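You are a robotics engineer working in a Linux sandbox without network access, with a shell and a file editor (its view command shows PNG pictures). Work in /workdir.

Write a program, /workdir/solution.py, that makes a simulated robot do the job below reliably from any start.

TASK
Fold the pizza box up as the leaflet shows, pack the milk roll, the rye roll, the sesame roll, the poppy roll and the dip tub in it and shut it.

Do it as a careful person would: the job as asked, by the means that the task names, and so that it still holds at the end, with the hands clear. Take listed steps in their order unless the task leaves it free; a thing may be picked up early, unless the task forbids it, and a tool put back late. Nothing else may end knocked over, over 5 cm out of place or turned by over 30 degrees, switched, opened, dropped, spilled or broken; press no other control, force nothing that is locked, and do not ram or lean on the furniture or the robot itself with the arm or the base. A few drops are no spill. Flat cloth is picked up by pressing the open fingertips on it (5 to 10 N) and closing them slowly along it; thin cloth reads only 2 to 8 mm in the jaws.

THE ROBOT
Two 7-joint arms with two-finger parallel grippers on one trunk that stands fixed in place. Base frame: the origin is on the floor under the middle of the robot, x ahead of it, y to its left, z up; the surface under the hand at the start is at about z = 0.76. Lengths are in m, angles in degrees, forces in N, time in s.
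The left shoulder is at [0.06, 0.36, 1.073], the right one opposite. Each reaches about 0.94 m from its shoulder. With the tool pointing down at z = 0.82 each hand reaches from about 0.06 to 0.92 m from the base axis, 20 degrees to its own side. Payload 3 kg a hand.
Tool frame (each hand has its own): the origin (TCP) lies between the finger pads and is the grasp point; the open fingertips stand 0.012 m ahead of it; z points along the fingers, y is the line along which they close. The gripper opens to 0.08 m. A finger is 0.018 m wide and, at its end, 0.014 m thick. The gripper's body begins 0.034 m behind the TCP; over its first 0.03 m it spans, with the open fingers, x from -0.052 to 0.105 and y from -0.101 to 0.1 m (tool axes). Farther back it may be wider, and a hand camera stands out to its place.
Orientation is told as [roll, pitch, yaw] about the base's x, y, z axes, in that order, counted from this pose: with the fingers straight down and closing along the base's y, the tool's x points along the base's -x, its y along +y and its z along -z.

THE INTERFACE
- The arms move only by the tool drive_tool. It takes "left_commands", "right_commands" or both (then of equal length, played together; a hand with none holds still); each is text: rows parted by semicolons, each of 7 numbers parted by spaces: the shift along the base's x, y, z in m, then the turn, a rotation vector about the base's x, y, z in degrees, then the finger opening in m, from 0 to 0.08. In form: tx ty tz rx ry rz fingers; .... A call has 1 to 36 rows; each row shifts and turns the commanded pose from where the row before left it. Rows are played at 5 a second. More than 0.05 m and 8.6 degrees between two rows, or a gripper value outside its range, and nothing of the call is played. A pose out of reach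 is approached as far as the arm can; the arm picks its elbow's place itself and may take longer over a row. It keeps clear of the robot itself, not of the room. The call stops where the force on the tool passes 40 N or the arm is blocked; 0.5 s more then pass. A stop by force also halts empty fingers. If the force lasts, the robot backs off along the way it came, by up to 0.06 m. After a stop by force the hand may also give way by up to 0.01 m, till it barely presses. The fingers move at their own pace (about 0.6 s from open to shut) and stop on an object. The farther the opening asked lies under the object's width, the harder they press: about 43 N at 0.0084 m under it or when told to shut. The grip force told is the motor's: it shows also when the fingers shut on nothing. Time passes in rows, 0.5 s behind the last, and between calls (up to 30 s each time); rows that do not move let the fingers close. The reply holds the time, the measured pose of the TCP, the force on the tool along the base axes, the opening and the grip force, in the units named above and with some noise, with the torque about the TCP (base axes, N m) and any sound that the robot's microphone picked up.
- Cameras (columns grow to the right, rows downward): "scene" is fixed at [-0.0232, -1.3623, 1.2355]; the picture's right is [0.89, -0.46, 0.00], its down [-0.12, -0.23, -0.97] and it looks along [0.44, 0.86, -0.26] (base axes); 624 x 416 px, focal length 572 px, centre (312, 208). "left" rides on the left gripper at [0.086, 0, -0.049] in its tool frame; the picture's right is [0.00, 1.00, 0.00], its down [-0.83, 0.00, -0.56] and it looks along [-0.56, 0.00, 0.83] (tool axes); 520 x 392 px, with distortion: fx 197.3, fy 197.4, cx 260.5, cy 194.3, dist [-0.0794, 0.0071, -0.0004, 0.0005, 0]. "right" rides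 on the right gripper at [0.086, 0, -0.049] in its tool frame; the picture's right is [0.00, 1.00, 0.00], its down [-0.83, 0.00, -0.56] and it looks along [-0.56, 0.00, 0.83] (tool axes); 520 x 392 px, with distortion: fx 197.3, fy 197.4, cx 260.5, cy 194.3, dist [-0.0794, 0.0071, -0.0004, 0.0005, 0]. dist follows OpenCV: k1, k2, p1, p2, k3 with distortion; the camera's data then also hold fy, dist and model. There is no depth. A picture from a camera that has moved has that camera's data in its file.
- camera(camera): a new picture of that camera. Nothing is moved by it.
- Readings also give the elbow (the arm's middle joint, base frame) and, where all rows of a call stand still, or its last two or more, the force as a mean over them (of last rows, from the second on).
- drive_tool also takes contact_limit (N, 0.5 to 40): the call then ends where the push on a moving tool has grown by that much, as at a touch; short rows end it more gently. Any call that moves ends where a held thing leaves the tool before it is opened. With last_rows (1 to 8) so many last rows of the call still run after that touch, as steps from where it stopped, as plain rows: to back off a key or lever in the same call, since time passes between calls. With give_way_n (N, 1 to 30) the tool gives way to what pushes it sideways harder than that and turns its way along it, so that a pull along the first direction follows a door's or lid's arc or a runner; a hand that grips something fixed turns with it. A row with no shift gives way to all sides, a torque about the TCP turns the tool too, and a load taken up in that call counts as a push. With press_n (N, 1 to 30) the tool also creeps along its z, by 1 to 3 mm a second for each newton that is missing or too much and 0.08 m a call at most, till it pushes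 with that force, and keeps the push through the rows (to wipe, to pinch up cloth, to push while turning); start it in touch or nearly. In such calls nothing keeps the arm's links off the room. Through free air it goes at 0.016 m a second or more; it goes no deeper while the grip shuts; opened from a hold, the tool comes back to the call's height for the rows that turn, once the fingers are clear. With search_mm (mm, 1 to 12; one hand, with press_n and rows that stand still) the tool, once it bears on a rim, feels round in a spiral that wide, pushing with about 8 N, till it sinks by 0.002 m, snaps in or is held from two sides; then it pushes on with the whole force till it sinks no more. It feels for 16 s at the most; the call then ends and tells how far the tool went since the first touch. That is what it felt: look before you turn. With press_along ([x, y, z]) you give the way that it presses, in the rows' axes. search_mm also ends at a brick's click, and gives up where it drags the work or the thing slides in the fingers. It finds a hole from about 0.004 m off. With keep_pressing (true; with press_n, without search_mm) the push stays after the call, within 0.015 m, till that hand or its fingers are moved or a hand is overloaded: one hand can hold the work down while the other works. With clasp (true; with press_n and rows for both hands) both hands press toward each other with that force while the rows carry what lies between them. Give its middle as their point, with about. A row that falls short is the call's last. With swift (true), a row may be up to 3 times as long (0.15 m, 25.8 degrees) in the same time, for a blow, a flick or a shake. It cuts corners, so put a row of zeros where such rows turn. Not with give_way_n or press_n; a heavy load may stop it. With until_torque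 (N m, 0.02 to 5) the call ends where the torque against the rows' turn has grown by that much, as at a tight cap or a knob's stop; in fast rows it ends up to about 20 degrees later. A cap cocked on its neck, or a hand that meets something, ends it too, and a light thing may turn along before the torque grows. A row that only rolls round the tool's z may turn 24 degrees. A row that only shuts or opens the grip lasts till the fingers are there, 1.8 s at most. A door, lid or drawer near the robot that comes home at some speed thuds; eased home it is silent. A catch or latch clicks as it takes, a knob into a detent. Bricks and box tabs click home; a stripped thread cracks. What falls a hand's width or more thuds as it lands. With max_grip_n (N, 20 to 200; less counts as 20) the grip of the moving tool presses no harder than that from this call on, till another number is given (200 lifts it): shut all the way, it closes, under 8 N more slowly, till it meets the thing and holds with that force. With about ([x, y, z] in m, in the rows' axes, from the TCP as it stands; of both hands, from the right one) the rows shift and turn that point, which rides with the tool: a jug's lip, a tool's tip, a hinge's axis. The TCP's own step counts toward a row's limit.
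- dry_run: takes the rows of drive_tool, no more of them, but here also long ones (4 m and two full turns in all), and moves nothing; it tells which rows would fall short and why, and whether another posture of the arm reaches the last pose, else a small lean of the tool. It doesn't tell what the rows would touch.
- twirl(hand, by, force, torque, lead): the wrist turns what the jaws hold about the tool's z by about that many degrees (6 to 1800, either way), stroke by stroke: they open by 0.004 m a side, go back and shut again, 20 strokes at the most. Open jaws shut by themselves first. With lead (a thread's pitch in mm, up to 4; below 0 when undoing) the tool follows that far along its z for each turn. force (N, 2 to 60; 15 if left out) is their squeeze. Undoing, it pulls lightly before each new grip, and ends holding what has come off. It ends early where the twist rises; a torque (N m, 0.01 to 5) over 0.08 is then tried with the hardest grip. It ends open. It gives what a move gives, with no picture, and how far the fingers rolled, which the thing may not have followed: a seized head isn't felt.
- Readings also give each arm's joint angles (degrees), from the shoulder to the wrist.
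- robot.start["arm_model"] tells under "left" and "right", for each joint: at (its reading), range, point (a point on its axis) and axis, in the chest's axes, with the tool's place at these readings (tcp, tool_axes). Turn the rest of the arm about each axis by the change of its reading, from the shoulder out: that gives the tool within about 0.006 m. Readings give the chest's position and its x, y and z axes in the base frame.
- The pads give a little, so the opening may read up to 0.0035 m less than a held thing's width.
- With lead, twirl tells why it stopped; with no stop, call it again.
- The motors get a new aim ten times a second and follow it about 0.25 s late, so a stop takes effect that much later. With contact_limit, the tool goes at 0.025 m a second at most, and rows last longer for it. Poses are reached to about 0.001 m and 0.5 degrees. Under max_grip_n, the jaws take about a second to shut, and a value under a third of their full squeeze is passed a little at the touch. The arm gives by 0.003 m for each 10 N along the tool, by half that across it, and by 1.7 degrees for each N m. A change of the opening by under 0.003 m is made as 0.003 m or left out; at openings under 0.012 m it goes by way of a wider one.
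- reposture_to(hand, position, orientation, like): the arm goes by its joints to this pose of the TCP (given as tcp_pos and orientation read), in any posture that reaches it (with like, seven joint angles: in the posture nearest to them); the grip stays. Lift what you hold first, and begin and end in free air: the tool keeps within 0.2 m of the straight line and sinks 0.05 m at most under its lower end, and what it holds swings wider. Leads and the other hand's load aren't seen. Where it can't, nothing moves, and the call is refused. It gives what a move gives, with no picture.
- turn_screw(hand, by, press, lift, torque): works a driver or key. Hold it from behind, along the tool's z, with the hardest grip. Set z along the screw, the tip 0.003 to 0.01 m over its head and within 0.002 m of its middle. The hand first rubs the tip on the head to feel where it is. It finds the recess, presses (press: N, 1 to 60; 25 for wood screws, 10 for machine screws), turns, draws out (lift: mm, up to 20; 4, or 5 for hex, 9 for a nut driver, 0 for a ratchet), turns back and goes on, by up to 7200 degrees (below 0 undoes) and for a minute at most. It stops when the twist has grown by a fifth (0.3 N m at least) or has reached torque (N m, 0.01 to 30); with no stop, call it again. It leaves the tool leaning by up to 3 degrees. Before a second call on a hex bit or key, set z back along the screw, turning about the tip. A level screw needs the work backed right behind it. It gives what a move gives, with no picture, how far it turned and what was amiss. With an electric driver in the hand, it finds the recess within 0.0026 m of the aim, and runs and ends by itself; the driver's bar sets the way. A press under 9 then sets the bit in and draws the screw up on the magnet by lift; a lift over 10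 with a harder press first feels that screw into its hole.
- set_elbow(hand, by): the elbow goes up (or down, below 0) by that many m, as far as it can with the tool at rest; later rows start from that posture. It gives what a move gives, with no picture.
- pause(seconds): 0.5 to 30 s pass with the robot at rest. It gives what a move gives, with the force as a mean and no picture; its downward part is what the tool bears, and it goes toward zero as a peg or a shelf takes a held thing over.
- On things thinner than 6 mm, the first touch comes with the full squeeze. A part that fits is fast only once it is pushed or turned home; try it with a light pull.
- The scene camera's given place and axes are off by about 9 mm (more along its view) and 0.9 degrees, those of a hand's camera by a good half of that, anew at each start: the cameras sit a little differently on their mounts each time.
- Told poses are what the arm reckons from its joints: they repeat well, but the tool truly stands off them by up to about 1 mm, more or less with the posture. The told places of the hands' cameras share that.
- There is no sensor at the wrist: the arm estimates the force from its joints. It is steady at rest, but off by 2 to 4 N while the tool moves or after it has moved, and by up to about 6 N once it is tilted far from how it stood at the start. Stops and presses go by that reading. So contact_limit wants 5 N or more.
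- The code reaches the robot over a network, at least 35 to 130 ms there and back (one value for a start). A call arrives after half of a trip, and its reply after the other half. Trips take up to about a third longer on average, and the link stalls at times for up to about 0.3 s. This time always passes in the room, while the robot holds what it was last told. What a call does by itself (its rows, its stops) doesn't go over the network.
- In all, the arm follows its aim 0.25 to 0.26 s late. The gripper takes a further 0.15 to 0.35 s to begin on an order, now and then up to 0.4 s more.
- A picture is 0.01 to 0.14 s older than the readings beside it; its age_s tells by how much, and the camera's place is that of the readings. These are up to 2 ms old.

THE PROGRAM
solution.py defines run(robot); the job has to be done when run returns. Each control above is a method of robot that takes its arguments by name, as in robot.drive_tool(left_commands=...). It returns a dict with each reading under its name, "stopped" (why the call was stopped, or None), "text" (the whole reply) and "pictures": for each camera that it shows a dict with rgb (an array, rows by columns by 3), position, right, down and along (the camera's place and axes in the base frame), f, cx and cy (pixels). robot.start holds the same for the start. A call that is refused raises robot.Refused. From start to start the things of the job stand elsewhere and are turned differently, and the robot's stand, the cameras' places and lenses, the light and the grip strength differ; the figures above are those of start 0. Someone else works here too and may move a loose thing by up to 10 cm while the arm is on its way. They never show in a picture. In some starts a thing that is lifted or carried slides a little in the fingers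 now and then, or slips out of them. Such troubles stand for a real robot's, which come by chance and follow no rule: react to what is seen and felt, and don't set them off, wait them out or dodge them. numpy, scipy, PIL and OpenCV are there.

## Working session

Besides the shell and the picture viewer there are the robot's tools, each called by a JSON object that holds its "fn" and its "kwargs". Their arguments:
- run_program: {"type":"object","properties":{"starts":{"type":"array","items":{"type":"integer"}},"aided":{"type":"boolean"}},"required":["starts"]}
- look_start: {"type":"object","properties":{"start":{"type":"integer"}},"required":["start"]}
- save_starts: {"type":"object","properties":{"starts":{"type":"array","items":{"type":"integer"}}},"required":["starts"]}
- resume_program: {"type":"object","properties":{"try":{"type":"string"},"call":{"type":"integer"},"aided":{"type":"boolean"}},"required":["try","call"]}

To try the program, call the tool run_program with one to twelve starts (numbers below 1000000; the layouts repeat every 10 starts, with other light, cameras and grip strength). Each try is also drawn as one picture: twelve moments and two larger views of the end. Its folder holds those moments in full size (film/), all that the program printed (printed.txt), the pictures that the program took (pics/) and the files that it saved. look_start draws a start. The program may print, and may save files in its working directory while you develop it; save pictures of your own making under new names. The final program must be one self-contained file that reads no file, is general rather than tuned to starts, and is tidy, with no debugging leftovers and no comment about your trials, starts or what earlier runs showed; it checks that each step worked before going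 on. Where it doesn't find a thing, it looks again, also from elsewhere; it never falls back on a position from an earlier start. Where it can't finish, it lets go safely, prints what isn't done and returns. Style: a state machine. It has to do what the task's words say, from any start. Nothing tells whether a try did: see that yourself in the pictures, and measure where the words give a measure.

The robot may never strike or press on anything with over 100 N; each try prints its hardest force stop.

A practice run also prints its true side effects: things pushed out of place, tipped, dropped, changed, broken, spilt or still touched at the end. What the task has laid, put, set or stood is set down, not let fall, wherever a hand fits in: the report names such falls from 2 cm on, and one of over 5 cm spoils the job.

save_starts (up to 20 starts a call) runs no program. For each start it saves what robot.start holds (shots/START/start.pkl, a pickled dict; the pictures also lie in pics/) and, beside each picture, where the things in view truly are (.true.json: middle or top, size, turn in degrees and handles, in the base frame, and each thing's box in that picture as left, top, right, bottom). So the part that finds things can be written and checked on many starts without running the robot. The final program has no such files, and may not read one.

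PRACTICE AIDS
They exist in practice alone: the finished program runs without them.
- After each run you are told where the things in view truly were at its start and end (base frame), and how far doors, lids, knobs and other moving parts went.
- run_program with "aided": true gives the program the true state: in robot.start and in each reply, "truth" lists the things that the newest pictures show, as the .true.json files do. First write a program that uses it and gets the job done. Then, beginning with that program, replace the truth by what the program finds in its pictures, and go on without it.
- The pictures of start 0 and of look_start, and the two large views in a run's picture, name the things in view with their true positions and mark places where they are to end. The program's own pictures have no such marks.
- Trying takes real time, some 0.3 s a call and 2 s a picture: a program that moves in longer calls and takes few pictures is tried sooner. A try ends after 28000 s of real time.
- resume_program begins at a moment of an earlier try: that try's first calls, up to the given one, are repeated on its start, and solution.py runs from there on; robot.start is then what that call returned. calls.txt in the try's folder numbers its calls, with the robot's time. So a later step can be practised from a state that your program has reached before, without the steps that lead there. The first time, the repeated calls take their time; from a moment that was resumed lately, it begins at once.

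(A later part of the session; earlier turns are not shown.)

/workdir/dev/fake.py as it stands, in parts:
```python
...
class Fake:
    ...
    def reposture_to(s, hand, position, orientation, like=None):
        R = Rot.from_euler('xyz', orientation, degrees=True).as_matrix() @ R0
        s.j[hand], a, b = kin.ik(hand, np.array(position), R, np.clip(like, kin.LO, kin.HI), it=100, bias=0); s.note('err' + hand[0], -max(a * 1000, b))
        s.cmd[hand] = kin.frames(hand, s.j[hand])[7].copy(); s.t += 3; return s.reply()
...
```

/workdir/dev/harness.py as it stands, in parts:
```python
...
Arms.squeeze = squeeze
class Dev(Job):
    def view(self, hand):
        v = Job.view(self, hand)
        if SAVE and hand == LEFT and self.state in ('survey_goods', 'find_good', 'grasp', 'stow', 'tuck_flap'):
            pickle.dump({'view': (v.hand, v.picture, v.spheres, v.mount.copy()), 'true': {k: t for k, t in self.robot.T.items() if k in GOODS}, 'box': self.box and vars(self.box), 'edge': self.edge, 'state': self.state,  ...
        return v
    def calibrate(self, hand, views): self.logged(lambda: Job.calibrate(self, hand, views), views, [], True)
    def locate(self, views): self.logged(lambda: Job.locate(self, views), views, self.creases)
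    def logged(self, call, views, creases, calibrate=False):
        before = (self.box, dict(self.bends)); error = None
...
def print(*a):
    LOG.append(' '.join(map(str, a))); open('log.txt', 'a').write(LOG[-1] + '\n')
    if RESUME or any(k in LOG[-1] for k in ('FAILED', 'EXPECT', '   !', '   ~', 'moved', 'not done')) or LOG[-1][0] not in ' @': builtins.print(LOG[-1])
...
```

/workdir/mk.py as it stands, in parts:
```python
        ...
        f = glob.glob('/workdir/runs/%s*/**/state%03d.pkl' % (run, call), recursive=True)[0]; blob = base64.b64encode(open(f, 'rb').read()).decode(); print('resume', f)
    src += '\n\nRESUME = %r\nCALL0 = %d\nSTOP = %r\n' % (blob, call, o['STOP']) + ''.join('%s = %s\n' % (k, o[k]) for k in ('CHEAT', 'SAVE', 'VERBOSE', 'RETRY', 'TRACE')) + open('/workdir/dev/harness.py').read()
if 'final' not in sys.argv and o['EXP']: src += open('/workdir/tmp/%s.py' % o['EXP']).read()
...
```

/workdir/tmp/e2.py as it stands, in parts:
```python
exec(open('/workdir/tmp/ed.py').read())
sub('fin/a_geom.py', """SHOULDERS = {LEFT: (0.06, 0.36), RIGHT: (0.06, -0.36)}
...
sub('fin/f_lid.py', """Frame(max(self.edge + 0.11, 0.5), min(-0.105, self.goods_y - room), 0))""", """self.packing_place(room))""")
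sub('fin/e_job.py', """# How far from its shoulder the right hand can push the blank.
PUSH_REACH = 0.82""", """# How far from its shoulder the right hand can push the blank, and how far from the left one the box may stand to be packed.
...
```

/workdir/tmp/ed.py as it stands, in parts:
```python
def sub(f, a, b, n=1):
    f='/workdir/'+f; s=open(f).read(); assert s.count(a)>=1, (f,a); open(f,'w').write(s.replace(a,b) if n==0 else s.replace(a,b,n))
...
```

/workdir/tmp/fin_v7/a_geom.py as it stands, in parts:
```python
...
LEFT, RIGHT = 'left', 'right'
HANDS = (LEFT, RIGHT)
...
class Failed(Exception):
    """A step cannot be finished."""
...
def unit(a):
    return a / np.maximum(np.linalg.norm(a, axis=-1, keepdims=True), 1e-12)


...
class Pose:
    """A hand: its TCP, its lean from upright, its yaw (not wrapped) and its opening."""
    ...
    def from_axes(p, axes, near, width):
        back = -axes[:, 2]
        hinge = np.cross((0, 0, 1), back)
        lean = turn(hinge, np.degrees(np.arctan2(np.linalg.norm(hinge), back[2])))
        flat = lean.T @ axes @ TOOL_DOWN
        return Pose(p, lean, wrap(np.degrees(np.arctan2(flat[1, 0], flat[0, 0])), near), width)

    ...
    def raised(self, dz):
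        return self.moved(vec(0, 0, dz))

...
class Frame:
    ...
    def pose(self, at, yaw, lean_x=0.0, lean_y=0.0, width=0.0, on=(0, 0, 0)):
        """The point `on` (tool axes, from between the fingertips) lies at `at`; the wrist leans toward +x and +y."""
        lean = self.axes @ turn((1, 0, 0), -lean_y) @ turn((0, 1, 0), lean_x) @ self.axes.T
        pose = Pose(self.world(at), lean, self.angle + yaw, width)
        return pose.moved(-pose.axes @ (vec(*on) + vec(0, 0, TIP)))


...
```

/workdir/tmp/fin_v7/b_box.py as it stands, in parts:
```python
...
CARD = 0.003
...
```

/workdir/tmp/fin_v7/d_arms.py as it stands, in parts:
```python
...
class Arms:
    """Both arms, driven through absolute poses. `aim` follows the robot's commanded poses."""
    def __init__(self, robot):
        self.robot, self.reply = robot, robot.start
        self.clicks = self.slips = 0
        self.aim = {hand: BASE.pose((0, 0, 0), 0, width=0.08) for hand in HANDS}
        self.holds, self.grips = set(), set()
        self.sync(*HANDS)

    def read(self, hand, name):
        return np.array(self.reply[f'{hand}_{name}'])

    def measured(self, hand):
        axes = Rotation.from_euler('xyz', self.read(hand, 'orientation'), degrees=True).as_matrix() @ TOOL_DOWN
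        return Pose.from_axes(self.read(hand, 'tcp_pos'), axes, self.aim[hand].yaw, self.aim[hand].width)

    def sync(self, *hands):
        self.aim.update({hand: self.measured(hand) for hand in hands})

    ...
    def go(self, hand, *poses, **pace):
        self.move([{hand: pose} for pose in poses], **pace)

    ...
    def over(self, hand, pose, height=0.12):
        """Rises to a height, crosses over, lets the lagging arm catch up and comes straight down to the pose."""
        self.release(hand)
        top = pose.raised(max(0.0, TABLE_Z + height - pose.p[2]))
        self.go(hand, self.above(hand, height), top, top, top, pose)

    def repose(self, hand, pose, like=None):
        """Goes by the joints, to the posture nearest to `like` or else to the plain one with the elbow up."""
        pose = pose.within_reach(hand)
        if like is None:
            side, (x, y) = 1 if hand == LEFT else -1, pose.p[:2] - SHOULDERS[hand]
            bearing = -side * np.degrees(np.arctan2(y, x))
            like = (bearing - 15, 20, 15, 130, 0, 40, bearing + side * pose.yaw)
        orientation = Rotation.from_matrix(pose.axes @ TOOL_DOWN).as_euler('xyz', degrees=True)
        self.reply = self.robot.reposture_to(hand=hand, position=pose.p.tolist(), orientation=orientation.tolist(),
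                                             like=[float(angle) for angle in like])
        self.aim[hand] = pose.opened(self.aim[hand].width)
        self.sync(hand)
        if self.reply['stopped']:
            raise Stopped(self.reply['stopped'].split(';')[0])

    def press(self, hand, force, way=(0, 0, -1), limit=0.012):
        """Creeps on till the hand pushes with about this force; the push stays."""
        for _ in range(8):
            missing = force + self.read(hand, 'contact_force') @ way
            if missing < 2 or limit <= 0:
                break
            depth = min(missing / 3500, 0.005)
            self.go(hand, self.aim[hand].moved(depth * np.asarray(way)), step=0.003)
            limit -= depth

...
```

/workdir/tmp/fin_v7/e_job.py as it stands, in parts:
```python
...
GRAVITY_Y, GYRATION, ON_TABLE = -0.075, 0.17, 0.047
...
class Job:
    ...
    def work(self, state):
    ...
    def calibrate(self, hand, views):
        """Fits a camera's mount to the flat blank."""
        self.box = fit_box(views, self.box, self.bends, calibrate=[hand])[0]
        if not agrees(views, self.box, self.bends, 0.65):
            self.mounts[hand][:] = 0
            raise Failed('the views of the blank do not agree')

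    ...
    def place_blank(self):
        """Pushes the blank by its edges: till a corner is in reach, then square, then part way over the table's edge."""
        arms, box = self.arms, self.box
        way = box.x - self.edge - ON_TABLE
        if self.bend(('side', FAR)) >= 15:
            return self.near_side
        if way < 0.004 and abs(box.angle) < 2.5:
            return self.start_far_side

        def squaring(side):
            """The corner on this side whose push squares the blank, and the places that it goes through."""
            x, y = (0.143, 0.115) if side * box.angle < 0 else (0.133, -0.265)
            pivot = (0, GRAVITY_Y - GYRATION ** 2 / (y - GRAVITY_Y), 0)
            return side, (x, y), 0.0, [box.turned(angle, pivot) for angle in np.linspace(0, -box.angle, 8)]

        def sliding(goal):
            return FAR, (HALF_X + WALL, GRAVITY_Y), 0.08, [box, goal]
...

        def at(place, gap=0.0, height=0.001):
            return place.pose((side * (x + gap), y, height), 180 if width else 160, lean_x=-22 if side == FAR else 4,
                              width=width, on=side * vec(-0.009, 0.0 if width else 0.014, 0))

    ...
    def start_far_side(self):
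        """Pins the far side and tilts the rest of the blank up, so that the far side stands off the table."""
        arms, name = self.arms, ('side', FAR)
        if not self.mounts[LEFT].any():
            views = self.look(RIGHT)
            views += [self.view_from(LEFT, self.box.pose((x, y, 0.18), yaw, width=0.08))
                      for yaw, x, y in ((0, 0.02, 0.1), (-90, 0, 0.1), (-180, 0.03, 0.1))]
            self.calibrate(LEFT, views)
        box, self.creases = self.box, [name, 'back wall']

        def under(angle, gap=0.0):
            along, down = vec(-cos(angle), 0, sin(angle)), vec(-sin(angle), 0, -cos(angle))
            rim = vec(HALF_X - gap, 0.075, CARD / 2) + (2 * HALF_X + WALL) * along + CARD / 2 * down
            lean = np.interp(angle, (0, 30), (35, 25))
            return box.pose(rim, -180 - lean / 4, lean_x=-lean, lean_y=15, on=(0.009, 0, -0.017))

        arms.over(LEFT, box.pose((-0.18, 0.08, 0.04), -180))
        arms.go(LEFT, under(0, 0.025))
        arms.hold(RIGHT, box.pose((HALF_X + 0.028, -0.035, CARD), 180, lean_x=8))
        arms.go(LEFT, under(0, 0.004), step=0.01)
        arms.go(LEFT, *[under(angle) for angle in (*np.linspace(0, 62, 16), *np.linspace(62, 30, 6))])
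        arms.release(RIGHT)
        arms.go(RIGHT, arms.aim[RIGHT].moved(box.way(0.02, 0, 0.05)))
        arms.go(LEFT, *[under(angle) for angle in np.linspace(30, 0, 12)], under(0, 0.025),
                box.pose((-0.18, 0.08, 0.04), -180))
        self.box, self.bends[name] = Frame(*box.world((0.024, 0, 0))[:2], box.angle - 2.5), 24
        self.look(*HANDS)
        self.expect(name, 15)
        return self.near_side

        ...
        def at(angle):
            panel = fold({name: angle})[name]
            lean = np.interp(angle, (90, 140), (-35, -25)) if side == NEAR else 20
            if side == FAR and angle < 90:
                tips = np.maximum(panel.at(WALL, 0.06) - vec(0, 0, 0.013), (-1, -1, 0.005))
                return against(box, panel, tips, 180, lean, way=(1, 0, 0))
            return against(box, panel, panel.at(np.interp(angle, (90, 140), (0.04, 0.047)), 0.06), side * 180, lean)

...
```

```bash
cd /workdir && cat fin/g_pack.py && grep -n "measured\|tcp_pos\|\.sync(" fin/*.py
```

```text
    # ------------------------------------------------------------ packing

    def jaws(self):
        return JAWS_IN_BOX if self.goods[self.good].floor == CARD else JAWS

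    def gap(self, points):
        """How far these points stay from the other goods."""
        others = [good.origin for name, good in self.goods.items() if name != self.good]
        return min((np.linalg.norm(points - other, axis=-1).min() - GOOD_RADIUS for other in others), default=np.inf)

    def room(self, hand, width):
        """How far the fingers, this far open and down at a place, stay from the walls and from the other goods."""
        def fingers(*depths):
            return hand.world([(x, side * (width / 2 + y), 0) for x in (-0.009, 0.009) for side in (-1, 1) for y in depths])

        x, y, _ = self.box.local(fingers(0, 0.0264)).T
        beyond = np.max([abs(x) - 0.09, y - 0.086, -y - 0.0915], 0)
        return min(-beyond.max() if hand.floor == CARD else beyond.min() - 0.012, self.gap(fingers(0, 0.009, 0.018)))

    def spot(self):
        """The good's place in the box: the first free one of the pinwheel, or else the nearest to it that has room."""
        grid = product(np.linspace(-0.055, 0.055, 23), np.linspace(-0.061, 0.054, 24), range(-60, 91, 30))
        spares = sorted(grid, key=lambda spot: np.linalg.norm((vec(*spot) - SPOTS) * (1, 1, 1e-4), axis=1).min())
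        for x, y, yaw in (*SPOTS, *spares):
            place = Good(*self.box.world((x, y, 0))[:2], self.box.angle + yaw, CARD)
            if self.gap(place.origin) > GOOD_RADIUS and self.room(place, GRIPS[0]) > 0:
                return place
        raise Failed(f'the box has no room for the {self.good}')

    def sight(self, pose, reach):
        """Looks from a pose, notes the goods within a reach of it, and tells whether the next good is among them."""
        view = self.view_from(LEFT, pose)
        low, high = (np.clip(pose.p[:2] + way * reach, (self.edge, -1), (self.edge + GOODS_DEPTH, 1)) for way in (-1, 1))
        found = Sorter(view).goods(low, high, self.box if self.folded else None, self.goods)
        self.goods.update({name: good for name, good in found.items() if name not in self.packed})
        return self.good in found

    def sight_box(self):
        return self.sight(self.box.pose((0, -0.025, 0.125), -90, width=self.arms.aim[LEFT].width), 0.13)

    def may_stay(self):
        """Whether the good lies in the box, where it was set down or where the fingers have no room to take it again."""
        good = self.goods[self.good]
        as_set = np.linalg.norm(good.origin - self.set_at) < 0.009
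        return good.floor == CARD and (as_set or self.room(self.best_grasp(), self.jaws()) < 0)

    def find_good(self):
        """Chooses the next good. If its place is not known, looks for it in the box and over the table."""
        self.good = next((name for name in GOODS if name not in self.packed), None)
        if self.good is None:
            return self.raise_lid
        self.arms.go(LEFT, self.arms.above(LEFT, 0.12))
        posts = [BASE.pose((self.edge + x, self.goods_y + y, 0.2), 0, width=JAWS)
                 for x, y in ((0.14, 0.05), (0.25, 0.0), (0.2, 0.2), (0.1, -0.05), (0.27, -0.15))]
        if self.good in self.goods or self.sight_box() or any(self.sight(post, 0.22) for post in posts):
            return self.grasp
        raise Failed(f'the {self.good} is not seen')

    def best_grasp(self):
        """The hand's place on the good, at the yaw that meets two flat sides and leaves most room."""
        good = self.goods[self.good]
        yaws = np.arange(-180, 46, 15) if self.good == TUB else good.angle % 90 + np.arange(-270, 1, 90)

        def merit(hand):
            body = hand.world([(0.055, 0, 0), (-0.11, 0, 0)] + [(x, y, 0) for x in (-0.025, 0.025) for y in (-0.1, 0.1)])
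            room = min(0.012, self.room(hand, self.jaws()), self.edge + GOODS_DEPTH - body[:, 0].max())
            return room - 2e-5 * abs(hand.angle + 45)

        return max((Good(good.x, good.y, yaw, good.floor) for yaw in yaws if -200 < yaw < 70), key=merit)

    def grasp(self):
        """Comes down over the good in stages, looking again at each, and shuts the fingers till they feel it."""
        arms, yaw = self.arms, 0.0

        def over(height):
            return BASE.pose((*self.goods[self.good].origin[:2], height), yaw, width=self.jaws())

        if not (self.sight_box() if self.goods[self.good].floor == CARD else self.sight(over(0.12), 0.13)):
            del self.goods[self.good]
            return self.find_good
        if self.may_stay():
            self.packed.append(self.good)
            return self.find_good
        before, yaw = self.goods[self.good], self.best_grasp().angle
        arms.go(LEFT, over(0.075))
        seen = before.floor == CARD or any(self.sight(over(height), 0.13) for height in (0.05, 0.09, 0.12))
        if not seen or np.linalg.norm(self.goods[self.good].origin - before.origin) > 0.006:
            arms.go(LEFT, arms.above(LEFT, 0.075))
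            return self.grasp
        arms.go(LEFT, over(arms.aim[LEFT].p[2] - TABLE_Z - TIP), over(self.goods[self.good].floor + GRIP_HEIGHT), step=0.012)
        for width in GRIPS:
            arms.wait(LEFT, width)
            if arms.squeeze(LEFT) > FELT:
                self.in_hand = True
                return self.stow
            arms.wait(LEFT, self.jaws())
        raise Failed(f'the fingers do not feel the {self.good}')

    def is_lost(self, seen_lying):
        """The good counts as lost only if it is seen lying somewhere and is no longer felt."""
        self.in_hand = not (seen_lying and self.arms.squeeze(LEFT) < FELT)
        return not self.in_hand

    def set_down(self, place):
        """Carries the good just over the walls and sets it down. If it has slipped into the box, the fingers stay up."""
        arms, width, slips = self.arms, self.arms.aim[LEFT].width, self.arms.slips
        yaw, low = wrap(2 * place.angle, -120) / 2, place.floor + GRIP_HEIGHT + 0.002

        def at(height, opening=width):
            return BASE.pose((place.x, place.y, height), yaw, width=opening)

        arms.go(LEFT, arms.above(LEFT, 0.08), at(0.08), step=0.025)
        if arms.slips > slips:
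            self.goods[self.good] = place
            if self.is_lost(self.sight_box()):
                return
            arms.go(LEFT, at(0.08), step=0.025)
        arms.go(LEFT, at(low), step=0.012)
        self.goods[self.good], self.set_at, self.in_hand = place, place.origin, False
        arms.go(LEFT, *[at(low, JAWS_IN_BOX)] * 3, at(0.075, JAWS_IN_BOX), step=0.015)

    def stow(self):
        """Lifts the good and, unless it has stayed behind, sets it down at its spot. The next look tells whether it lies there."""
        self.arms.go(LEFT, self.arms.above(LEFT, 0.08), step=0.015)
        if not self.is_lost(self.sight(self.arms.aim[LEFT], 0.012)):
            self.set_down(self.spot())
        return self.grasp
fin/c_see.py:13:        tcp, half = vec(*readings[hand + '_tcp_pos']), readings[hand + '_gripper_width'] / 2
fin/d_arms.py:21:        self.sync(*HANDS)
fin/d_arms.py:26:    def measured(self, hand):
fin/d_arms.py:28:        return Pose.from_axes(self.read(hand, 'tcp_pos'), axes, self.aim[hand].yaw, self.aim[hand].width)
fin/d_arms.py:31:        self.aim.update({hand: self.measured(hand) for hand in hands})
fin/d_arms.py:63:            self.sync(*hands)
fin/d_arms.py:65:            self.sync(*(HANDS if 'passed its limit' in stop else hands))
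fin/d_arms.py:101:        self.sync(hand)
```

```bash
cd /workdir && cat fin/f_lid.py fin/h_shut.py
```

```text
    # ------------------------------------------------------------ the lid's creases

    def stand_aside(self, hand):
        side = SIDE_OF[hand]
        self.arms.over(hand, BASE.pose((0.5, self.box.y - 0.38 * side, 0.26), 90 * side, width=0.08), 0.2)

    def grip_side(self, hand):
        """Pinches a side: the left hand the near one, the right hand the far one, leaning clear of the lid."""
        arms = self.arms
        if hand in arms.grips:
            return
        if hand == RIGHT:
            grip = self.box.pose((HALF_X, 0.045, 0.031), 90, lean_y=25, width=0.03)
        else:
            grip = self.box.pose((-HALF_X, 0.045, 0.022), -90, width=0.03)
        self.stand_aside(LEFT if hand == RIGHT else RIGHT)
        arms.repose(hand, grip.raised(0.13), LEANING_OUT if hand == RIGHT else None)
        arms.go(hand, grip)
        arms.pinch(hand)

    def carry(self, hand, goal):
        """Slides the box by the pinched side. It turns while it is farthest from the robot."""
        arms, box, grip = self.arms, self.box, self.arms.aim[hand]

        def at(share):
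            way = box.toward(goal, min(1, 1.5 * share) if goal.x > box.x else max(0, 1.5 * share - 0.5))
            return grip.carried(box, Frame(way.x, way.y, box.toward(goal, share).angle))

        rows = 3 + int(max(abs(goal.angle - box.angle) / 4, np.linalg.norm(goal.origin - box.origin) / 0.012))
        arms.go(hand, *[at(share).raised(0.0005) for share in np.linspace(0, 1, rows)], at(1))
        self.box = goal

    def lid_place(self, x, angle=-90):
        return Frame(x, min(-0.15, self.goods_y - 0.19), angle)

    def wing_grip(self, side, back, angle, width=0.0, out=0.0):
        panels = fold({'back wall': back, ('wing', side): angle})
        wing = panels['wing', side]
        return pinch(self.box, wing.at(0.033, side * WING_AT), wing.u, panels['lid'].u, width, out)

    def back_wall(self):
        """Turns the lid toward the robot, out over the table's edge, and lifts it by a wing till the back wall stands."""
        arms = self.arms
        self.grip_side(RIGHT)
        self.carry(RIGHT, self.lid_place(min(self.edge + 0.24, 0.65)))
        self.look(LEFT)
        self.creases, start = ['back wall'], self.bend('back wall')

        def at(back, *grip):
            return self.wing_grip(NEAR, back, *grip)

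        arms.repose(LEFT, at(start, 25, 0.045, 0.04).raised(0.17), AT_FLAT_WING)
        arms.go(LEFT, at(start, 25, 0.045, 0.04).raised(-0.008))
        arms.go(LEFT, at(start, 25, 0.045).raised(-0.008), step=0.01)
        arms.pinch(LEFT, at(start, 25))
        arms.go(LEFT, *[at(back, 18) for back in np.linspace(start, 92, 20)])
        arms.check_grip(LEFT)
        arms.go(LEFT, *[at(back, 8) for back in np.linspace(92, LID_REST, 10)])
        arms.let_go(LEFT, 0.04, 0.07)
        self.bends['back wall'] = LID_REST
        return self.flap

    def flap(self):
        """Creases the lid's flap, but only so far that its spring will hold the lid shut."""
        arms, back, start = self.arms, self.bend('back wall'), self.bend('flap')
        box = self.lid_place(0.67, -105)

        def at(angle, width=0.0, out=0.0):
            flap = fold({'back wall': back, 'flap': angle})['flap']
            return pinch(box, flap.at(0.036, 0.064), cos(65) * flap.u + sin(65) * flap.v,
                         sin(65) * flap.u - cos(65) * flap.v, width, out)

        if RIGHT not in arms.grips:
            self.grip_side(RIGHT)
            arms.repose(LEFT, at(start, 0.07, 0.11).raised(0.1), AT_FLAT_WING)
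        arms.go(LEFT, at(start, 0.07, 0.11))
        self.carry(RIGHT, box)
        arms.go(LEFT, at(start, 0.07), step=0.02)
        arms.pinch(LEFT)
        arms.go(LEFT, *[at(angle) for angle in np.linspace(start, 100, 15)])
        arms.check_grip(LEFT)
        arms.go(LEFT, *[at(angle) for angle in np.linspace(100, 50, 8)])
        arms.let_go(LEFT, 0.03, 0.11)
        self.bends['flap'] = 50
        return self.wings

    def lid_between_hands(self):
        """Lays the box so that both hands can get at the wings."""
        arms = self.arms
        self.grip_side(RIGHT)
        self.carry(RIGHT, self.lid_place(max(0.6, self.edge + 0.115)))
        arms.let_go(RIGHT, 0.03, 0.1)
        arms.go(RIGHT, arms.aim[RIGHT].moved(vec(0, -0.15, 0.08)))

    def wings(self):
        """Pinches both wings and turns them up, one after the other, so that the hands pass each other."""
        arms, back = self.arms, self.bend('back wall')
        starts = {hand: min(self.bend(('wing', side)), 60) for hand, side in SIDE_OF.items()}
        far_off = [RIGHT] if RIGHT in arms.grips else HANDS
        self.lid_between_hands()

        def at(hand, angle, *grip):
            return self.wing_grip(SIDE_OF[hand], back, angle, *grip)

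        for hand in far_off:
            arms.repose(hand, at(hand, starts[hand], 0.07, 0.07).raised(0.08), AT_WING[hand])
        arms.move([{hand: at(hand, starts[hand], 0.07, 0.06) for hand in HANDS}])
        arms.move([{hand: at(hand, starts[hand], 0.07) for hand in HANDS}], step=0.02)
        for hand in HANDS:
            arms.pinch(hand)
        for hand in HANDS:
            arms.go(hand, *[at(hand, angle) for angle in np.linspace(starts[hand], 102, 16)])
            arms.check_grip(hand)
            arms.go(hand, *[at(hand, angle) for angle in np.linspace(102, WING_REST, 9)])
        self.bends.update(dict.fromkeys(WINGS, WING_REST))
        return self.square_wings

    def squeeze_wing(self, hand):
        """Presses a wing flat onto the lid like pliers, so that it springs back to about square."""
        arms, panels, wide = self.arms, fold({'back wall': self.bend('back wall')}), 0.036
        wing = panels['wing', SIDE_OF[hand]]

        def at(slope, out, up, width=wide, on=0.014):
            """The point `on` behind the upper fingertip lies `out` from and `up` over the wing's hinge."""
            back, across = cos(slope) * wing.u + sin(slope) * wing.n, cos(slope) * wing.n - sin(slope) * wing.u
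            tips = wing.at(out, SIDE_OF[hand] * WING_AT, up) - across * (width / 2 + on)
            return pinch(self.box, tips, back, panels['lid'].u, width, TIP)

        def edge(angle, gap=0.0):
            return at(70, 0.045 * cos(angle) + CARD / 2 + gap, 0.045 * sin(angle) - np.interp(angle, (50, 90), (0.016, 0.012)))

        def face(angle, slope):
            return at(slope, 0.034 * cos(angle) + CARD / 2, 0.034 * sin(angle))

        def jaws(out, width, middle=0.01):
            return at(0, out, middle + width / 2, width, 0.0)

        clear = at(70, 0.08, 0.12, on=0.0)
        arms.go(hand, clear)
        arms.repose(hand, clear, AT_WING[hand])
        arms.go(hand, at(70, 0.06, 0.06), edge(WING_REST, 0.012), *[edge(angle) for angle in np.linspace(WING_REST, 90, 7)],
                face(96, 70), *[face(102, slope) for slope in np.linspace(70, 0, 11)])
        arms.go(hand, jaws(-0.011, wide, 0.006), jaws(-0.016, wide), *[jaws(-0.016, 0.024)] * 3,
                *[jaws(out, 0.024) for out in (-0.022, -0.028, -0.034, -0.04)], *[jaws(-0.04, 0.0)] * 4)
        squeezed = arms.read(hand, 'gripper_width')
        arms.go(hand, *[jaws(-0.04, 0.07)] * 3, *[jaws(-0.04, 0.07, 0.026)] * 2, jaws(0.025, 0.07, 0.026),
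                at(30, 0.06, 0.07, 0.07, 0.0), step=0.02)
        if not 0.004 < squeezed < 0.012:
            raise Failed('a wing has slipped past the fingers')

    def square_wings(self):
        """Each hand in turn squeezes its wing, while the other holds the lid, and then sets it upright."""
        arms = self.arms

        def at(hand, angle, *grip):
            return self.wing_grip(SIDE_OF[hand], self.bend('back wall'), angle, *grip)

        def take(hand, angle):
            arms.go(hand, at(hand, angle, 0.07, 0.045), at(hand, angle, 0.07), step=0.02)
            arms.pinch(hand)

        def leave(hand):
            arms.let_go(hand, 0.03, 0.05)
            arms.go(hand, arms.aim[hand].moved(self.box.way(0.08 * SIDE_OF[hand], 0, 0.02)))

        leave(LEFT)
        self.squeeze_wing(LEFT)
        leave(RIGHT)
        take(LEFT, 83)
        self.squeeze_wing(RIGHT)
        arms.go(LEFT, *[at(LEFT, angle) for angle in (87, 92, 92)])
        leave(LEFT)
        take(RIGHT, 92)
        leave(RIGHT)
        self.bends.update(dict.fromkeys(WINGS, 92))
        return self.turn_back

    def packing_place(self, room):
        """Beside the goods, and as far onto the table as lets the left hand reach into the box."""
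        y, (shoulder_x, shoulder_y) = min(-0.105, self.goods_y - room), SHOULDERS[LEFT]
        farthest = shoulder_x + np.sqrt(max(0.0, PACK_REACH ** 2 - (shoulder_y - y) ** 2))
        return Frame(max(0.5, np.clip(farthest, self.edge + 0.075, self.edge + 0.11)), y, 0)

    def turn_back(self):
        """Turns the box's front to the goods, with the lid over the table again, and checks the lid's creases."""
        arms = self.arms
        if self.box.angle < -98:
            self.lid_between_hands()
        self.look(*HANDS)
        self.grip_side(LEFT)
        for room in (0.19, 0.172):
            self.carry(LEFT, self.packing_place(room))
        arms.let_go(LEFT, 0.03, 0.08)
        self.creases = ['back wall', 'flap'] + WINGS
        self.look(*HANDS)
        wings = min(self.bend(name) for name in WINGS)
        for state, angle, least in ((self.back_wall, self.bend('back wall'), 12), (self.flap, self.bend('flap'), 25),
                                    (self.wings, wings, 84)):
            if angle < least:
                return state
        self.folded = True
        return self.find_good

    # ------------------------------------------------------------ shutting

    def at_front(self, y, z, width=0.0, lean=35):
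        """The left fingers, slanting down onto a point before the box."""
        return self.box.pose((0, y, z), -90, lean_y=lean, width=width, on=(-0.009, 0, 0))

    def astride(self, angle, gap=0.0):
        """The right hand with one finger on the lid and the other behind the back wall."""
        y = -0.0985 - gap + ASTRIDE * cos(40)
        z = WALL + 0.0006 + (CARD / 2 + (y + HALF_Y) * cos(angle)) / sin(angle)
        return self.box.pose((0, y, z), 0, lean_y=-40, width=ASTRIDE, on=(0, ASTRIDE / 2, 0))

    def raise_lid(self):
        """The right hand pushes the back wall upright and the lid over, while the left one keeps the box from sliding."""
        arms = self.arms
        self.creases = ['back wall', 'lid']
        self.look(*HANDS)
        box, start, sprung = self.box, self.bend('back wall'), self.bend('lid')

        def push(back, angle, u, lean=45, yaw=90):
            lid = fold({'back wall': back, 'lid': angle})['lid']
            tips = lid.at(u) - BASE.pose(lid.origin, yaw, lean_y=-lean).axes[:, 1] * (ASTRIDE / 2 + 0.007)
            return against(box, lid, tips, yaw, lean_y=-lean, width=ASTRIDE)

        if sprung < 25:
            path = [push(back, 0, 0.172) for back in np.linspace(start, 88, 14)] + [push(88, 0, u) for u in np.linspace(0.16, 0.06, 8)]
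            legs, end = np.linspace((0, 0.058, 45), (46, 0.058, 40), 12), 50
        else:
            path = [push(back, sprung, 0.012) for back in np.linspace(start, 90, 14)]
            legs, end = np.linspace((sprung, 0.012, 45), (54, 0.056, 30), 12), 63
        path += [push(90.5, *leg) for leg in legs] + [push(90.5, *legs[-1], yaw) for yaw in np.linspace(90, 0, 13)]
        behind = path[0].moved(box.way(0, -0.06, -0.01))
        arms.repose(RIGHT, box.pose((0, box.local(behind.p)[1], 0.22), 90))
        arms.move([{LEFT: self.at_front(0.13, 0.14, 0.07), RIGHT: behind.moved(box.way(0, -0.01, 0.06))},
                   {LEFT: self.at_front(0.11, 0.048, 0.07), RIGHT: behind}])
        arms.move([{LEFT: self.at_front(0.098, 0.048, 0.07), RIGHT: behind.toward(path[0], 0.8)}], step=0.01)
        arms.go(RIGHT, *path, self.astride(end, 0.006))
        arms.go(LEFT, self.at_front(0.15, 0.06, 0.07))
        self.bends.update({'back wall': 90, 'lid': end})
        return self.tuck_flap

    def tuck_flap(self):
        """The left fingers' side pushes the flap's edge in; the right hand lowers the lid till the edge slips behind the wall."""
        arms = self.arms
        _, y, z = fold({**self.bends, 'lid': AJAR})['flap'].at(0.0455)
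        arms.go(LEFT, self.at_front(0.16, 0.14, lean=0))
        arms.go(RIGHT, self.astride(AJAR), step=0.002)
        arms.go(LEFT, self.at_front(y + 0.02, z - 0.01, lean=0))
        arms.go(LEFT, self.at_front(y + 0.0065, z - 0.014, lean=0), self.at_front(0.0835, 0.0595, lean=0), step=0.005)
        arms.go(RIGHT, self.astride(88), step=0.001)
        # A short slide along the edge frees it, should it stick to the fingers.
        arms.go(LEFT, arms.aim[LEFT].moved(self.box.way(0.008, 0, 0)), step=0.002)
        arms.go(LEFT, self.at_front(0.096, 0.062, lean=0), self.at_front(0.096, 0.1, lean=0), step=0.01)
        self.bends.update({'lid': 86, 'flap': 40})
        view = self.view_from(LEFT, self.box.pose((0, 0.03, 0.14), -90))
        before_wall = self.box.world([(x, 0.116, 0.06) for x in np.linspace(-0.05, 0.05, 11)])
        flap_is_outside = np.median(tints(view.sample(view.rgb, view.project(before_wall)[None]))[..., 0]) > 0.3
        return self.tuck_flap if flap_is_outside else self.press_lid

    def press_lid(self):
        """Presses the lid down flush, takes both hands away and looks whether it stays shut."""
        arms = self.arms

        def on_top(height):
            return self.box.pose((0, 0.06, height), -90, lean_y=10)

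        arms.go(LEFT, on_top(0.115))
        arms.go(LEFT, on_top(0.056), on_top(0.056), step=0.005)
        arms.go(LEFT, on_top(0.1), step=0.01)
        arms.go(RIGHT, arms.aim[RIGHT].moved(self.box.way(0, -0.03, 0.04)))
        self.bends.update({'back wall': 88, 'lid': 92, 'flap': 88})
        self.look(*HANDS)
        if self.bend('back wall') + self.bend('lid') < 174:
            self.bends['flap'] = 35
            raise Failed('the lid stands open')
        return None


def run(robot):
    job = Job(robot)
    job.work(job.survey)
```

```bash
cd /workdir && python - <<'EOF'
exec(open('/workdir/tmp/ed.py').read())
sub('fin/d_arms.py', """        self.holds, self.grips = set(), set()
        self.sync(*HANDS)
""", """        self.holds, self.grips = set(), set()
        self.height_error = dict.fromkeys(HANDS, 0.0)
        self.sync(*HANDS)
""")
sub('fin/d_arms.py', """        return Pose.from_axes(self.read(hand, 'tcp_pos'), axes, self.aim[hand].yaw, self.aim[hand].width)
""", """        told = Pose.from_axes(self.read(hand, 'tcp_pos'), axes, self.aim[hand].yaw, self.aim[hand].width)
        return told.raised(-self.height_error[hand])
""")
sub('fin/d_arms.py', """        self.reply = self.robot.reposture_to(hand=hand, position=pose.p.tolist(), orientation=orientation.tolist(),
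                                             like=[float(angle) for angle in like])
""", """        self.reply = self.robot.reposture_to(hand=hand, position=pose.raised(self.height_error[hand]).p.tolist(),
                                             orientation=orientation.tolist(), like=[float(angle) for angle in like])
""")
sub('fin/d_arms.py', """    def press(self, hand, force,""", """    def touch(self, hand, pose):
        \"\"\"Sets the fingertips down lightly at a pose, and learns by how much the arm misjudges its height.\"\"\"
        self.over(hand, pose.raised(0.012))
        for depth in (0.002, 0.004, 0.006, 0.008):
            self.go(hand, pose.raised(-depth), step=0.002)
            held_up = self.measured(hand).p[2] - self.aim[hand].p[2]
            if held_up > 0.0013:
                self.height_error[hand] += held_up - depth
                self.aim[hand] = self.aim[hand].raised(depth - held_up)
                return self.go(hand, pose.raised(0.012), step=0.01)
        raise Failed(f'the {hand} hand does not feel the card')

    def press(self, hand, force,""")
sub('fin/e_job.py', """            return self.near_side
        if way < 0.004 and abs(box.angle) < 2.5:
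""", """            return self.near_side
        arms.touch(RIGHT, box.pose((0.05, GRAVITY_Y, CARD), 180, width=0.08))
        if way < 0.004 and abs(box.angle) < 2.5:
""")
sub('fin/e_job.py', "def at(place, gap=0.0, height=0.001):", "def at(place, gap=0.0, height=0.0005):")
sub('fin/e_job.py', """            self.calibrate(LEFT, views)
""", """            self.calibrate(LEFT, views)
            arms.touch(LEFT, self.box.pose((0.03, 0.1, CARD), -180, width=0.08))
""")
EOF
cat dev/dry.py | head -80; grep -n "contact_force" dev/fake.py
```

```text
"""Kinematic dry run of the job on the layouts."""
import sys, glob, io, contextlib; sys.path.insert(0, '/workdir/dev')
import fake, kin, pickle
exec(''.join(open(f).read() for f in sorted(glob.glob('/workdir/fin/*.py'))))
LAY = [(.604,-.255,2,.4,.03),(.627,-.153,-15,.4,.11),(.549,-.22,23,.35,.085),(.608,-.288,9,.4,.062),(.563,-.32,16,.4,-.012),(.717,-.247,4,.5,.09),(.552,-.187,-30,.35,.14),(.586,-.151,9.3,.4,.129),(.614,-.148,5,.4,.132),(.676,-.15,15,.5,.117)]
class V:
    rgb = None
    def sample(s, *a): return np.ones((1, 11, 3))
    def project(s, p): return np.zeros((11, 2))
class Dry(Job):
    def view(self, hand): return V()
    def locate(self, views): pass
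    def calibrate(self, hand, views): self.mounts[hand][0] = 1e-9
class F(fake.Fake):
    def reply(s, text=''): return fake.Fake.reply(s, 'click')
exec(open('/workdir/dev/dry_stubs.py').read())
import os
exec(os.environ.get('SET', ''))
for i in map(int, sys.argv[1]):
    x, y, th, edge, item_y = LAY[i]; s = pickle.load(open(f'/workdir/shots/{i}/start.pkl', 'rb'))
    r = F(edge, {h: s[h + '_joint angles'] for h in HANDS}); r.trace = os.environ.get('TRACE', ''); r.verbose = len(sys.argv) > 2; job = Dry(r); state = job.survey; print('== layout', i)
    again = [a.split('>') for a in os.environ.get('AGAIN', '').split()]
    while state:
        name = state.__name__; state = state(); o = io.StringIO()
        if again and name == again[0][0]: state = getattr(job, again.pop(0)[1]); job.recover(); print('again', state.__name__)
        with contextlib.redirect_stdout(o): r.report(name)
        if len(sys.argv) > 2 or not o.getvalue().strip().endswith('|'): print(o.getvalue().strip())
    print('time', r.t)
28:            r.update({h + '_tcp_pos': T[:3, 3].copy(), h + '_orientation': Rot.from_matrix(T[:3, :3] @ R0).as_euler('xyz', degrees=True), h + '_contact_force': [0, 0, 0], h + '_ft_torque': [0, 0, 0], h + '_gripper_width': max(s.w[h], 0.0027), h + '_finger_force': 0, h + '_joint angles': np.round(s.j[h], 1).tolist(), h + '_elbow': Fs[3][:3, 3]})
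```

```bash
cd /workdir && cat dev/dry_stubs.py && cat >> dev/dry_stubs.py <<'EOF'
def _touch(self, hand, pose):
    self.over(hand, pose.raised(0.012)); self.go(hand, pose.raised(-0.002), step=0.002); self.go(hand, pose.raised(0.012), step=0.01)
Arms.touch = _touch
EOF
python dev/dry.py 0123456789 | head -70
```

```text
search_box = lambda *a, **k: Frame(x, y, th)
fit_box = lambda v, f, a, *r, **k: (f, a)
agreement = lambda *a, **k: (999, 999)
find_table_edge = lambda *a: edge
def _detect(self, low, high, box, known):
    if known: return dict(known)
    return {name: Good(edge + (0.07, 0.09, 0.17, 0.18, 0.27)[k], item_y + (0.085, 0, 0.1, 0.02, 0)[k], (13, 38, 63, 88, 0)[k], 0.008 * (k < 4)) for k, name in enumerate(GOODS)}
class Sorter:
    goods = _detect
    def __init__(s, v): pass
_reply = F.reply
def _reply2(s, text=''):
    r = _reply(s, text); r['left_finger_force'] = r['right_finger_force'] = 3
    for h in HANDS: r[h + '_gripper_width'] = max(r[h + '_gripper_width'], 0.0055)
    return r
F.reply = _reply2
_wr = Pose.within_reach
LEANS = {}
def _wr2(self, hand):
    p = _wr(self, hand); a = np.degrees(np.arccos(np.clip(p.axes[:, 2] @ self.axes[:, 2], -1, 1)))
    if a > 0.2: F.last.note('lean' + hand[0], -a)
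    return p
Pose.within_reach = _wr2
_init = F.__init__
def _init2(s, *a, **k): F.last = s; _init(s, *a, **k)
F.__init__ = _init2
== layout 0
inner_wall   | gap=-3(hand/hand inner_wall+48)
lock_tabs    | gap=7(hand/hand look+8<lock_tabs+23)
time 793.0000000000264
== layout 1
inner_wall   | gap=-3(hand/hand inner_wall+48)
lock_tabs    | gap=7(hand/hand look+8<lock_tabs+23)
flap         | ml=8(j4 flap+13)
time 811.2000000000301
== layout 2
inner_wall   | gap=-3(hand/hand inner_wall+48)
lock_tabs    | gap=7(hand/hand look+8<lock_tabs+23)
flap         | ml=8(j4 flap+13)
time 814.0000000000306
== layout 3
inner_wall   | gap=-3(hand/hand inner_wall+48)
lock_tabs    | gap=7(hand/hand look+8<lock_tabs+23)
flap         | ml=8(j4 flap+13)
time 811.00000000003
== layout 4
inner_wall   | gap=-3(hand/hand inner_wall+48)
lock_tabs    | gap=7(hand/hand look+8<lock_tabs+23)
time 811.40000000003
== layout 5
inner_wall   | gap=-3(hand/hand inner_wall+48)
lock_tabs    | gap=7(hand/hand look+8<lock_tabs+23)
flap         | ml=8(j4 flap+13)
time 795.2000000000269
== layout 6
inner_wall   | gap=-3(hand/hand inner_wall+48)
lock_tabs    | gap=7(hand/hand look+8<lock_tabs+23)
flap         | ml=8(j4 flap+13)
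time 814.0000000000306
== layout 7
inner_wall   | gap=-3(hand/hand inner_wall+48)
lock_tabs    | gap=7(hand/hand look+8<lock_tabs+23)
flap         | ml=8(j4 flap+13)
time 810.2000000000297
== layout 8
inner_wall   | gap=-3(hand/hand inner_wall+48)
lock_tabs    | gap=7(hand/hand look+8<lock_tabs+23)
flap         | ml=8(j4 flap+13)
time 795.4000000000268
== layout 9
inner_wall   | gap=-3(hand/hand inner_wall+48)
lock_tabs    | gap=7(hand/hand look+8<lock_tabs+23)
flap         | ml=8(j4 flap+13)
time 810.80000000003
```

```bash
cd /workdir && python - <<'EOF'
exec(open('/workdir/tmp/ed.py').read())
sub('dev/harness.py', "class Dev(Job):\n", """_touch = Arms.touch
def touch(self, hand, pose):
    _touch(self, hand, pose); print('   touch', self.robot.n, hand, '%.1f' % (1000 * self.height_error[hand]))
Arms.touch = touch
class Dev(Job):
""")
EOF
cat > tmp/x69.py <<'EOF'


def exp(job):
    """The arms misjudge their places by a constant offset each."""
    real = job.robot.r
    rng = np.random.default_rng(int(1e4 * sum(real.start['left_tcp_pos']) + real.start['pictures']['scene']['rgb'].sum() % 100000))
    off = {hand: 0.0035 * unit(rng.normal(size=3)) for hand in HANDS}
    print('   ~ offsets', {h: np.round(1000 * o, 1).tolist() for h, o in off.items()})
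    def told(r):
        r = dict(r)
        for h in HANDS:
            if h + '_tcp_pos' in r: r[h + '_tcp_pos'] = (np.array(r[h + '_tcp_pos']) + off[h]).tolist()
        r['pictures'] = {c: {**p, 'position': (np.array(p['position']) + off[c]).tolist()} if c in off else p for c, p in r.get('pictures', {}).items()}
        return r
    class Off:
        def __getattr__(s, name):
            def call(**kw):
                if name == 'reposture_to': kw['position'] = (np.array(kw['position']) - off[kw['hand']]).tolist()
                return told(getattr(real, name)(**kw))
            return call
    job.robot.r = Off(); job.arms.reply = told(real.start); job.arms.sync(*HANDS)
    job.work(job.survey)
EOF
python mk.py SAVE=0 VERBOSE=0 RETRY=1; sed -n 1,45p fin/c_see.py
```

```text
# ---------------------------------------------------------------- seeing

# How far a hand's camera tends to sit off its told place (m) and axes (rad).
MOUNT_SPREAD = (0.005, 0.005, 0.009, 0.01, 0.01, 0.01)


def robot_spheres(readings):
    """Spheres (x, y, z, radius) that cover both hands and forearms."""
    spheres = []
    for hand in HANDS:
        tcp, half = vec(*readings[hand + '_tcp_pos']), readings[hand + '_gripper_width'] / 2
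        axes = Rotation.from_euler('xyz', readings[hand + '_orientation'], degrees=True).as_matrix() @ TOOL_DOWN
        parts = [((0, y, -0.062), 0.036) for y in np.linspace(-0.085, 0.085, 9)]
        parts += [((0, side * (half + y), z), r) for side in (-1, 1)
                  for y, z, r in ((0.006, 0.004, 0.017), (0.009, -0.01, 0.018), (0.013, -0.026, 0.021))]
        parts += [((0, 0, z), 0.055) for z in (-0.11, -0.15, -0.2)] + [((0.088, 0, -0.062), 0.03)]
        spheres += [(*(tcp + axes @ at), radius) for at, radius in parts]
        wrist, elbow = tcp - 0.21 * axes[:, 2], vec(*readings[hand + '_elbow'])
        spheres += [(*(wrist + share * (elbow - wrist)), 0.085) for share in np.linspace(0.15, 1, 7)]
    return np.array(spheres)


def tints(rgb):
    """Warmth (red over blue), redness (red over green) and lightness, as logarithms."""
    red, green, blue = np.moveaxis(np.log(rgb), -1, 0)
    return np.stack([red - blue, red - green, red], -1)


class View:
    """A hand camera's picture, with the table's colour as white. `mount` corrects the camera's told place."""

    def __init__(self, hand, picture, spheres, mount, table_edge):
        self.hand, self.picture, self.mount, self.table_edge = hand, picture, mount, table_edge
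        self.told = np.array([picture['right'], picture['down'], picture['along']], float)
        self.rgb = picture['rgb'].astype(np.float32) + 4
        # Overexposed green and red are guessed from what is left, as for something yellow.
        red, green, blue = np.moveaxis(self.rgb, -1, 0)
        np.maximum(green, (green > 256) * (blue < 215) * np.minimum(1.6 * blue, 330), out=green)
        np.maximum(red, (red > 250) * green * (green / blue) ** 0.42, out=red)
        self.spheres = spheres[np.linalg.norm(spheres[:, :3] - picture['position'], axis=1) > spheres[:, 3] + 0.01]
        top = self.rgb[:len(self.rgb) * 2 // 3].reshape(-1, 3)
        self.rgb /= np.median(top[top[:, 2] >= np.percentile(top[:, 2], 88)], 0)
```

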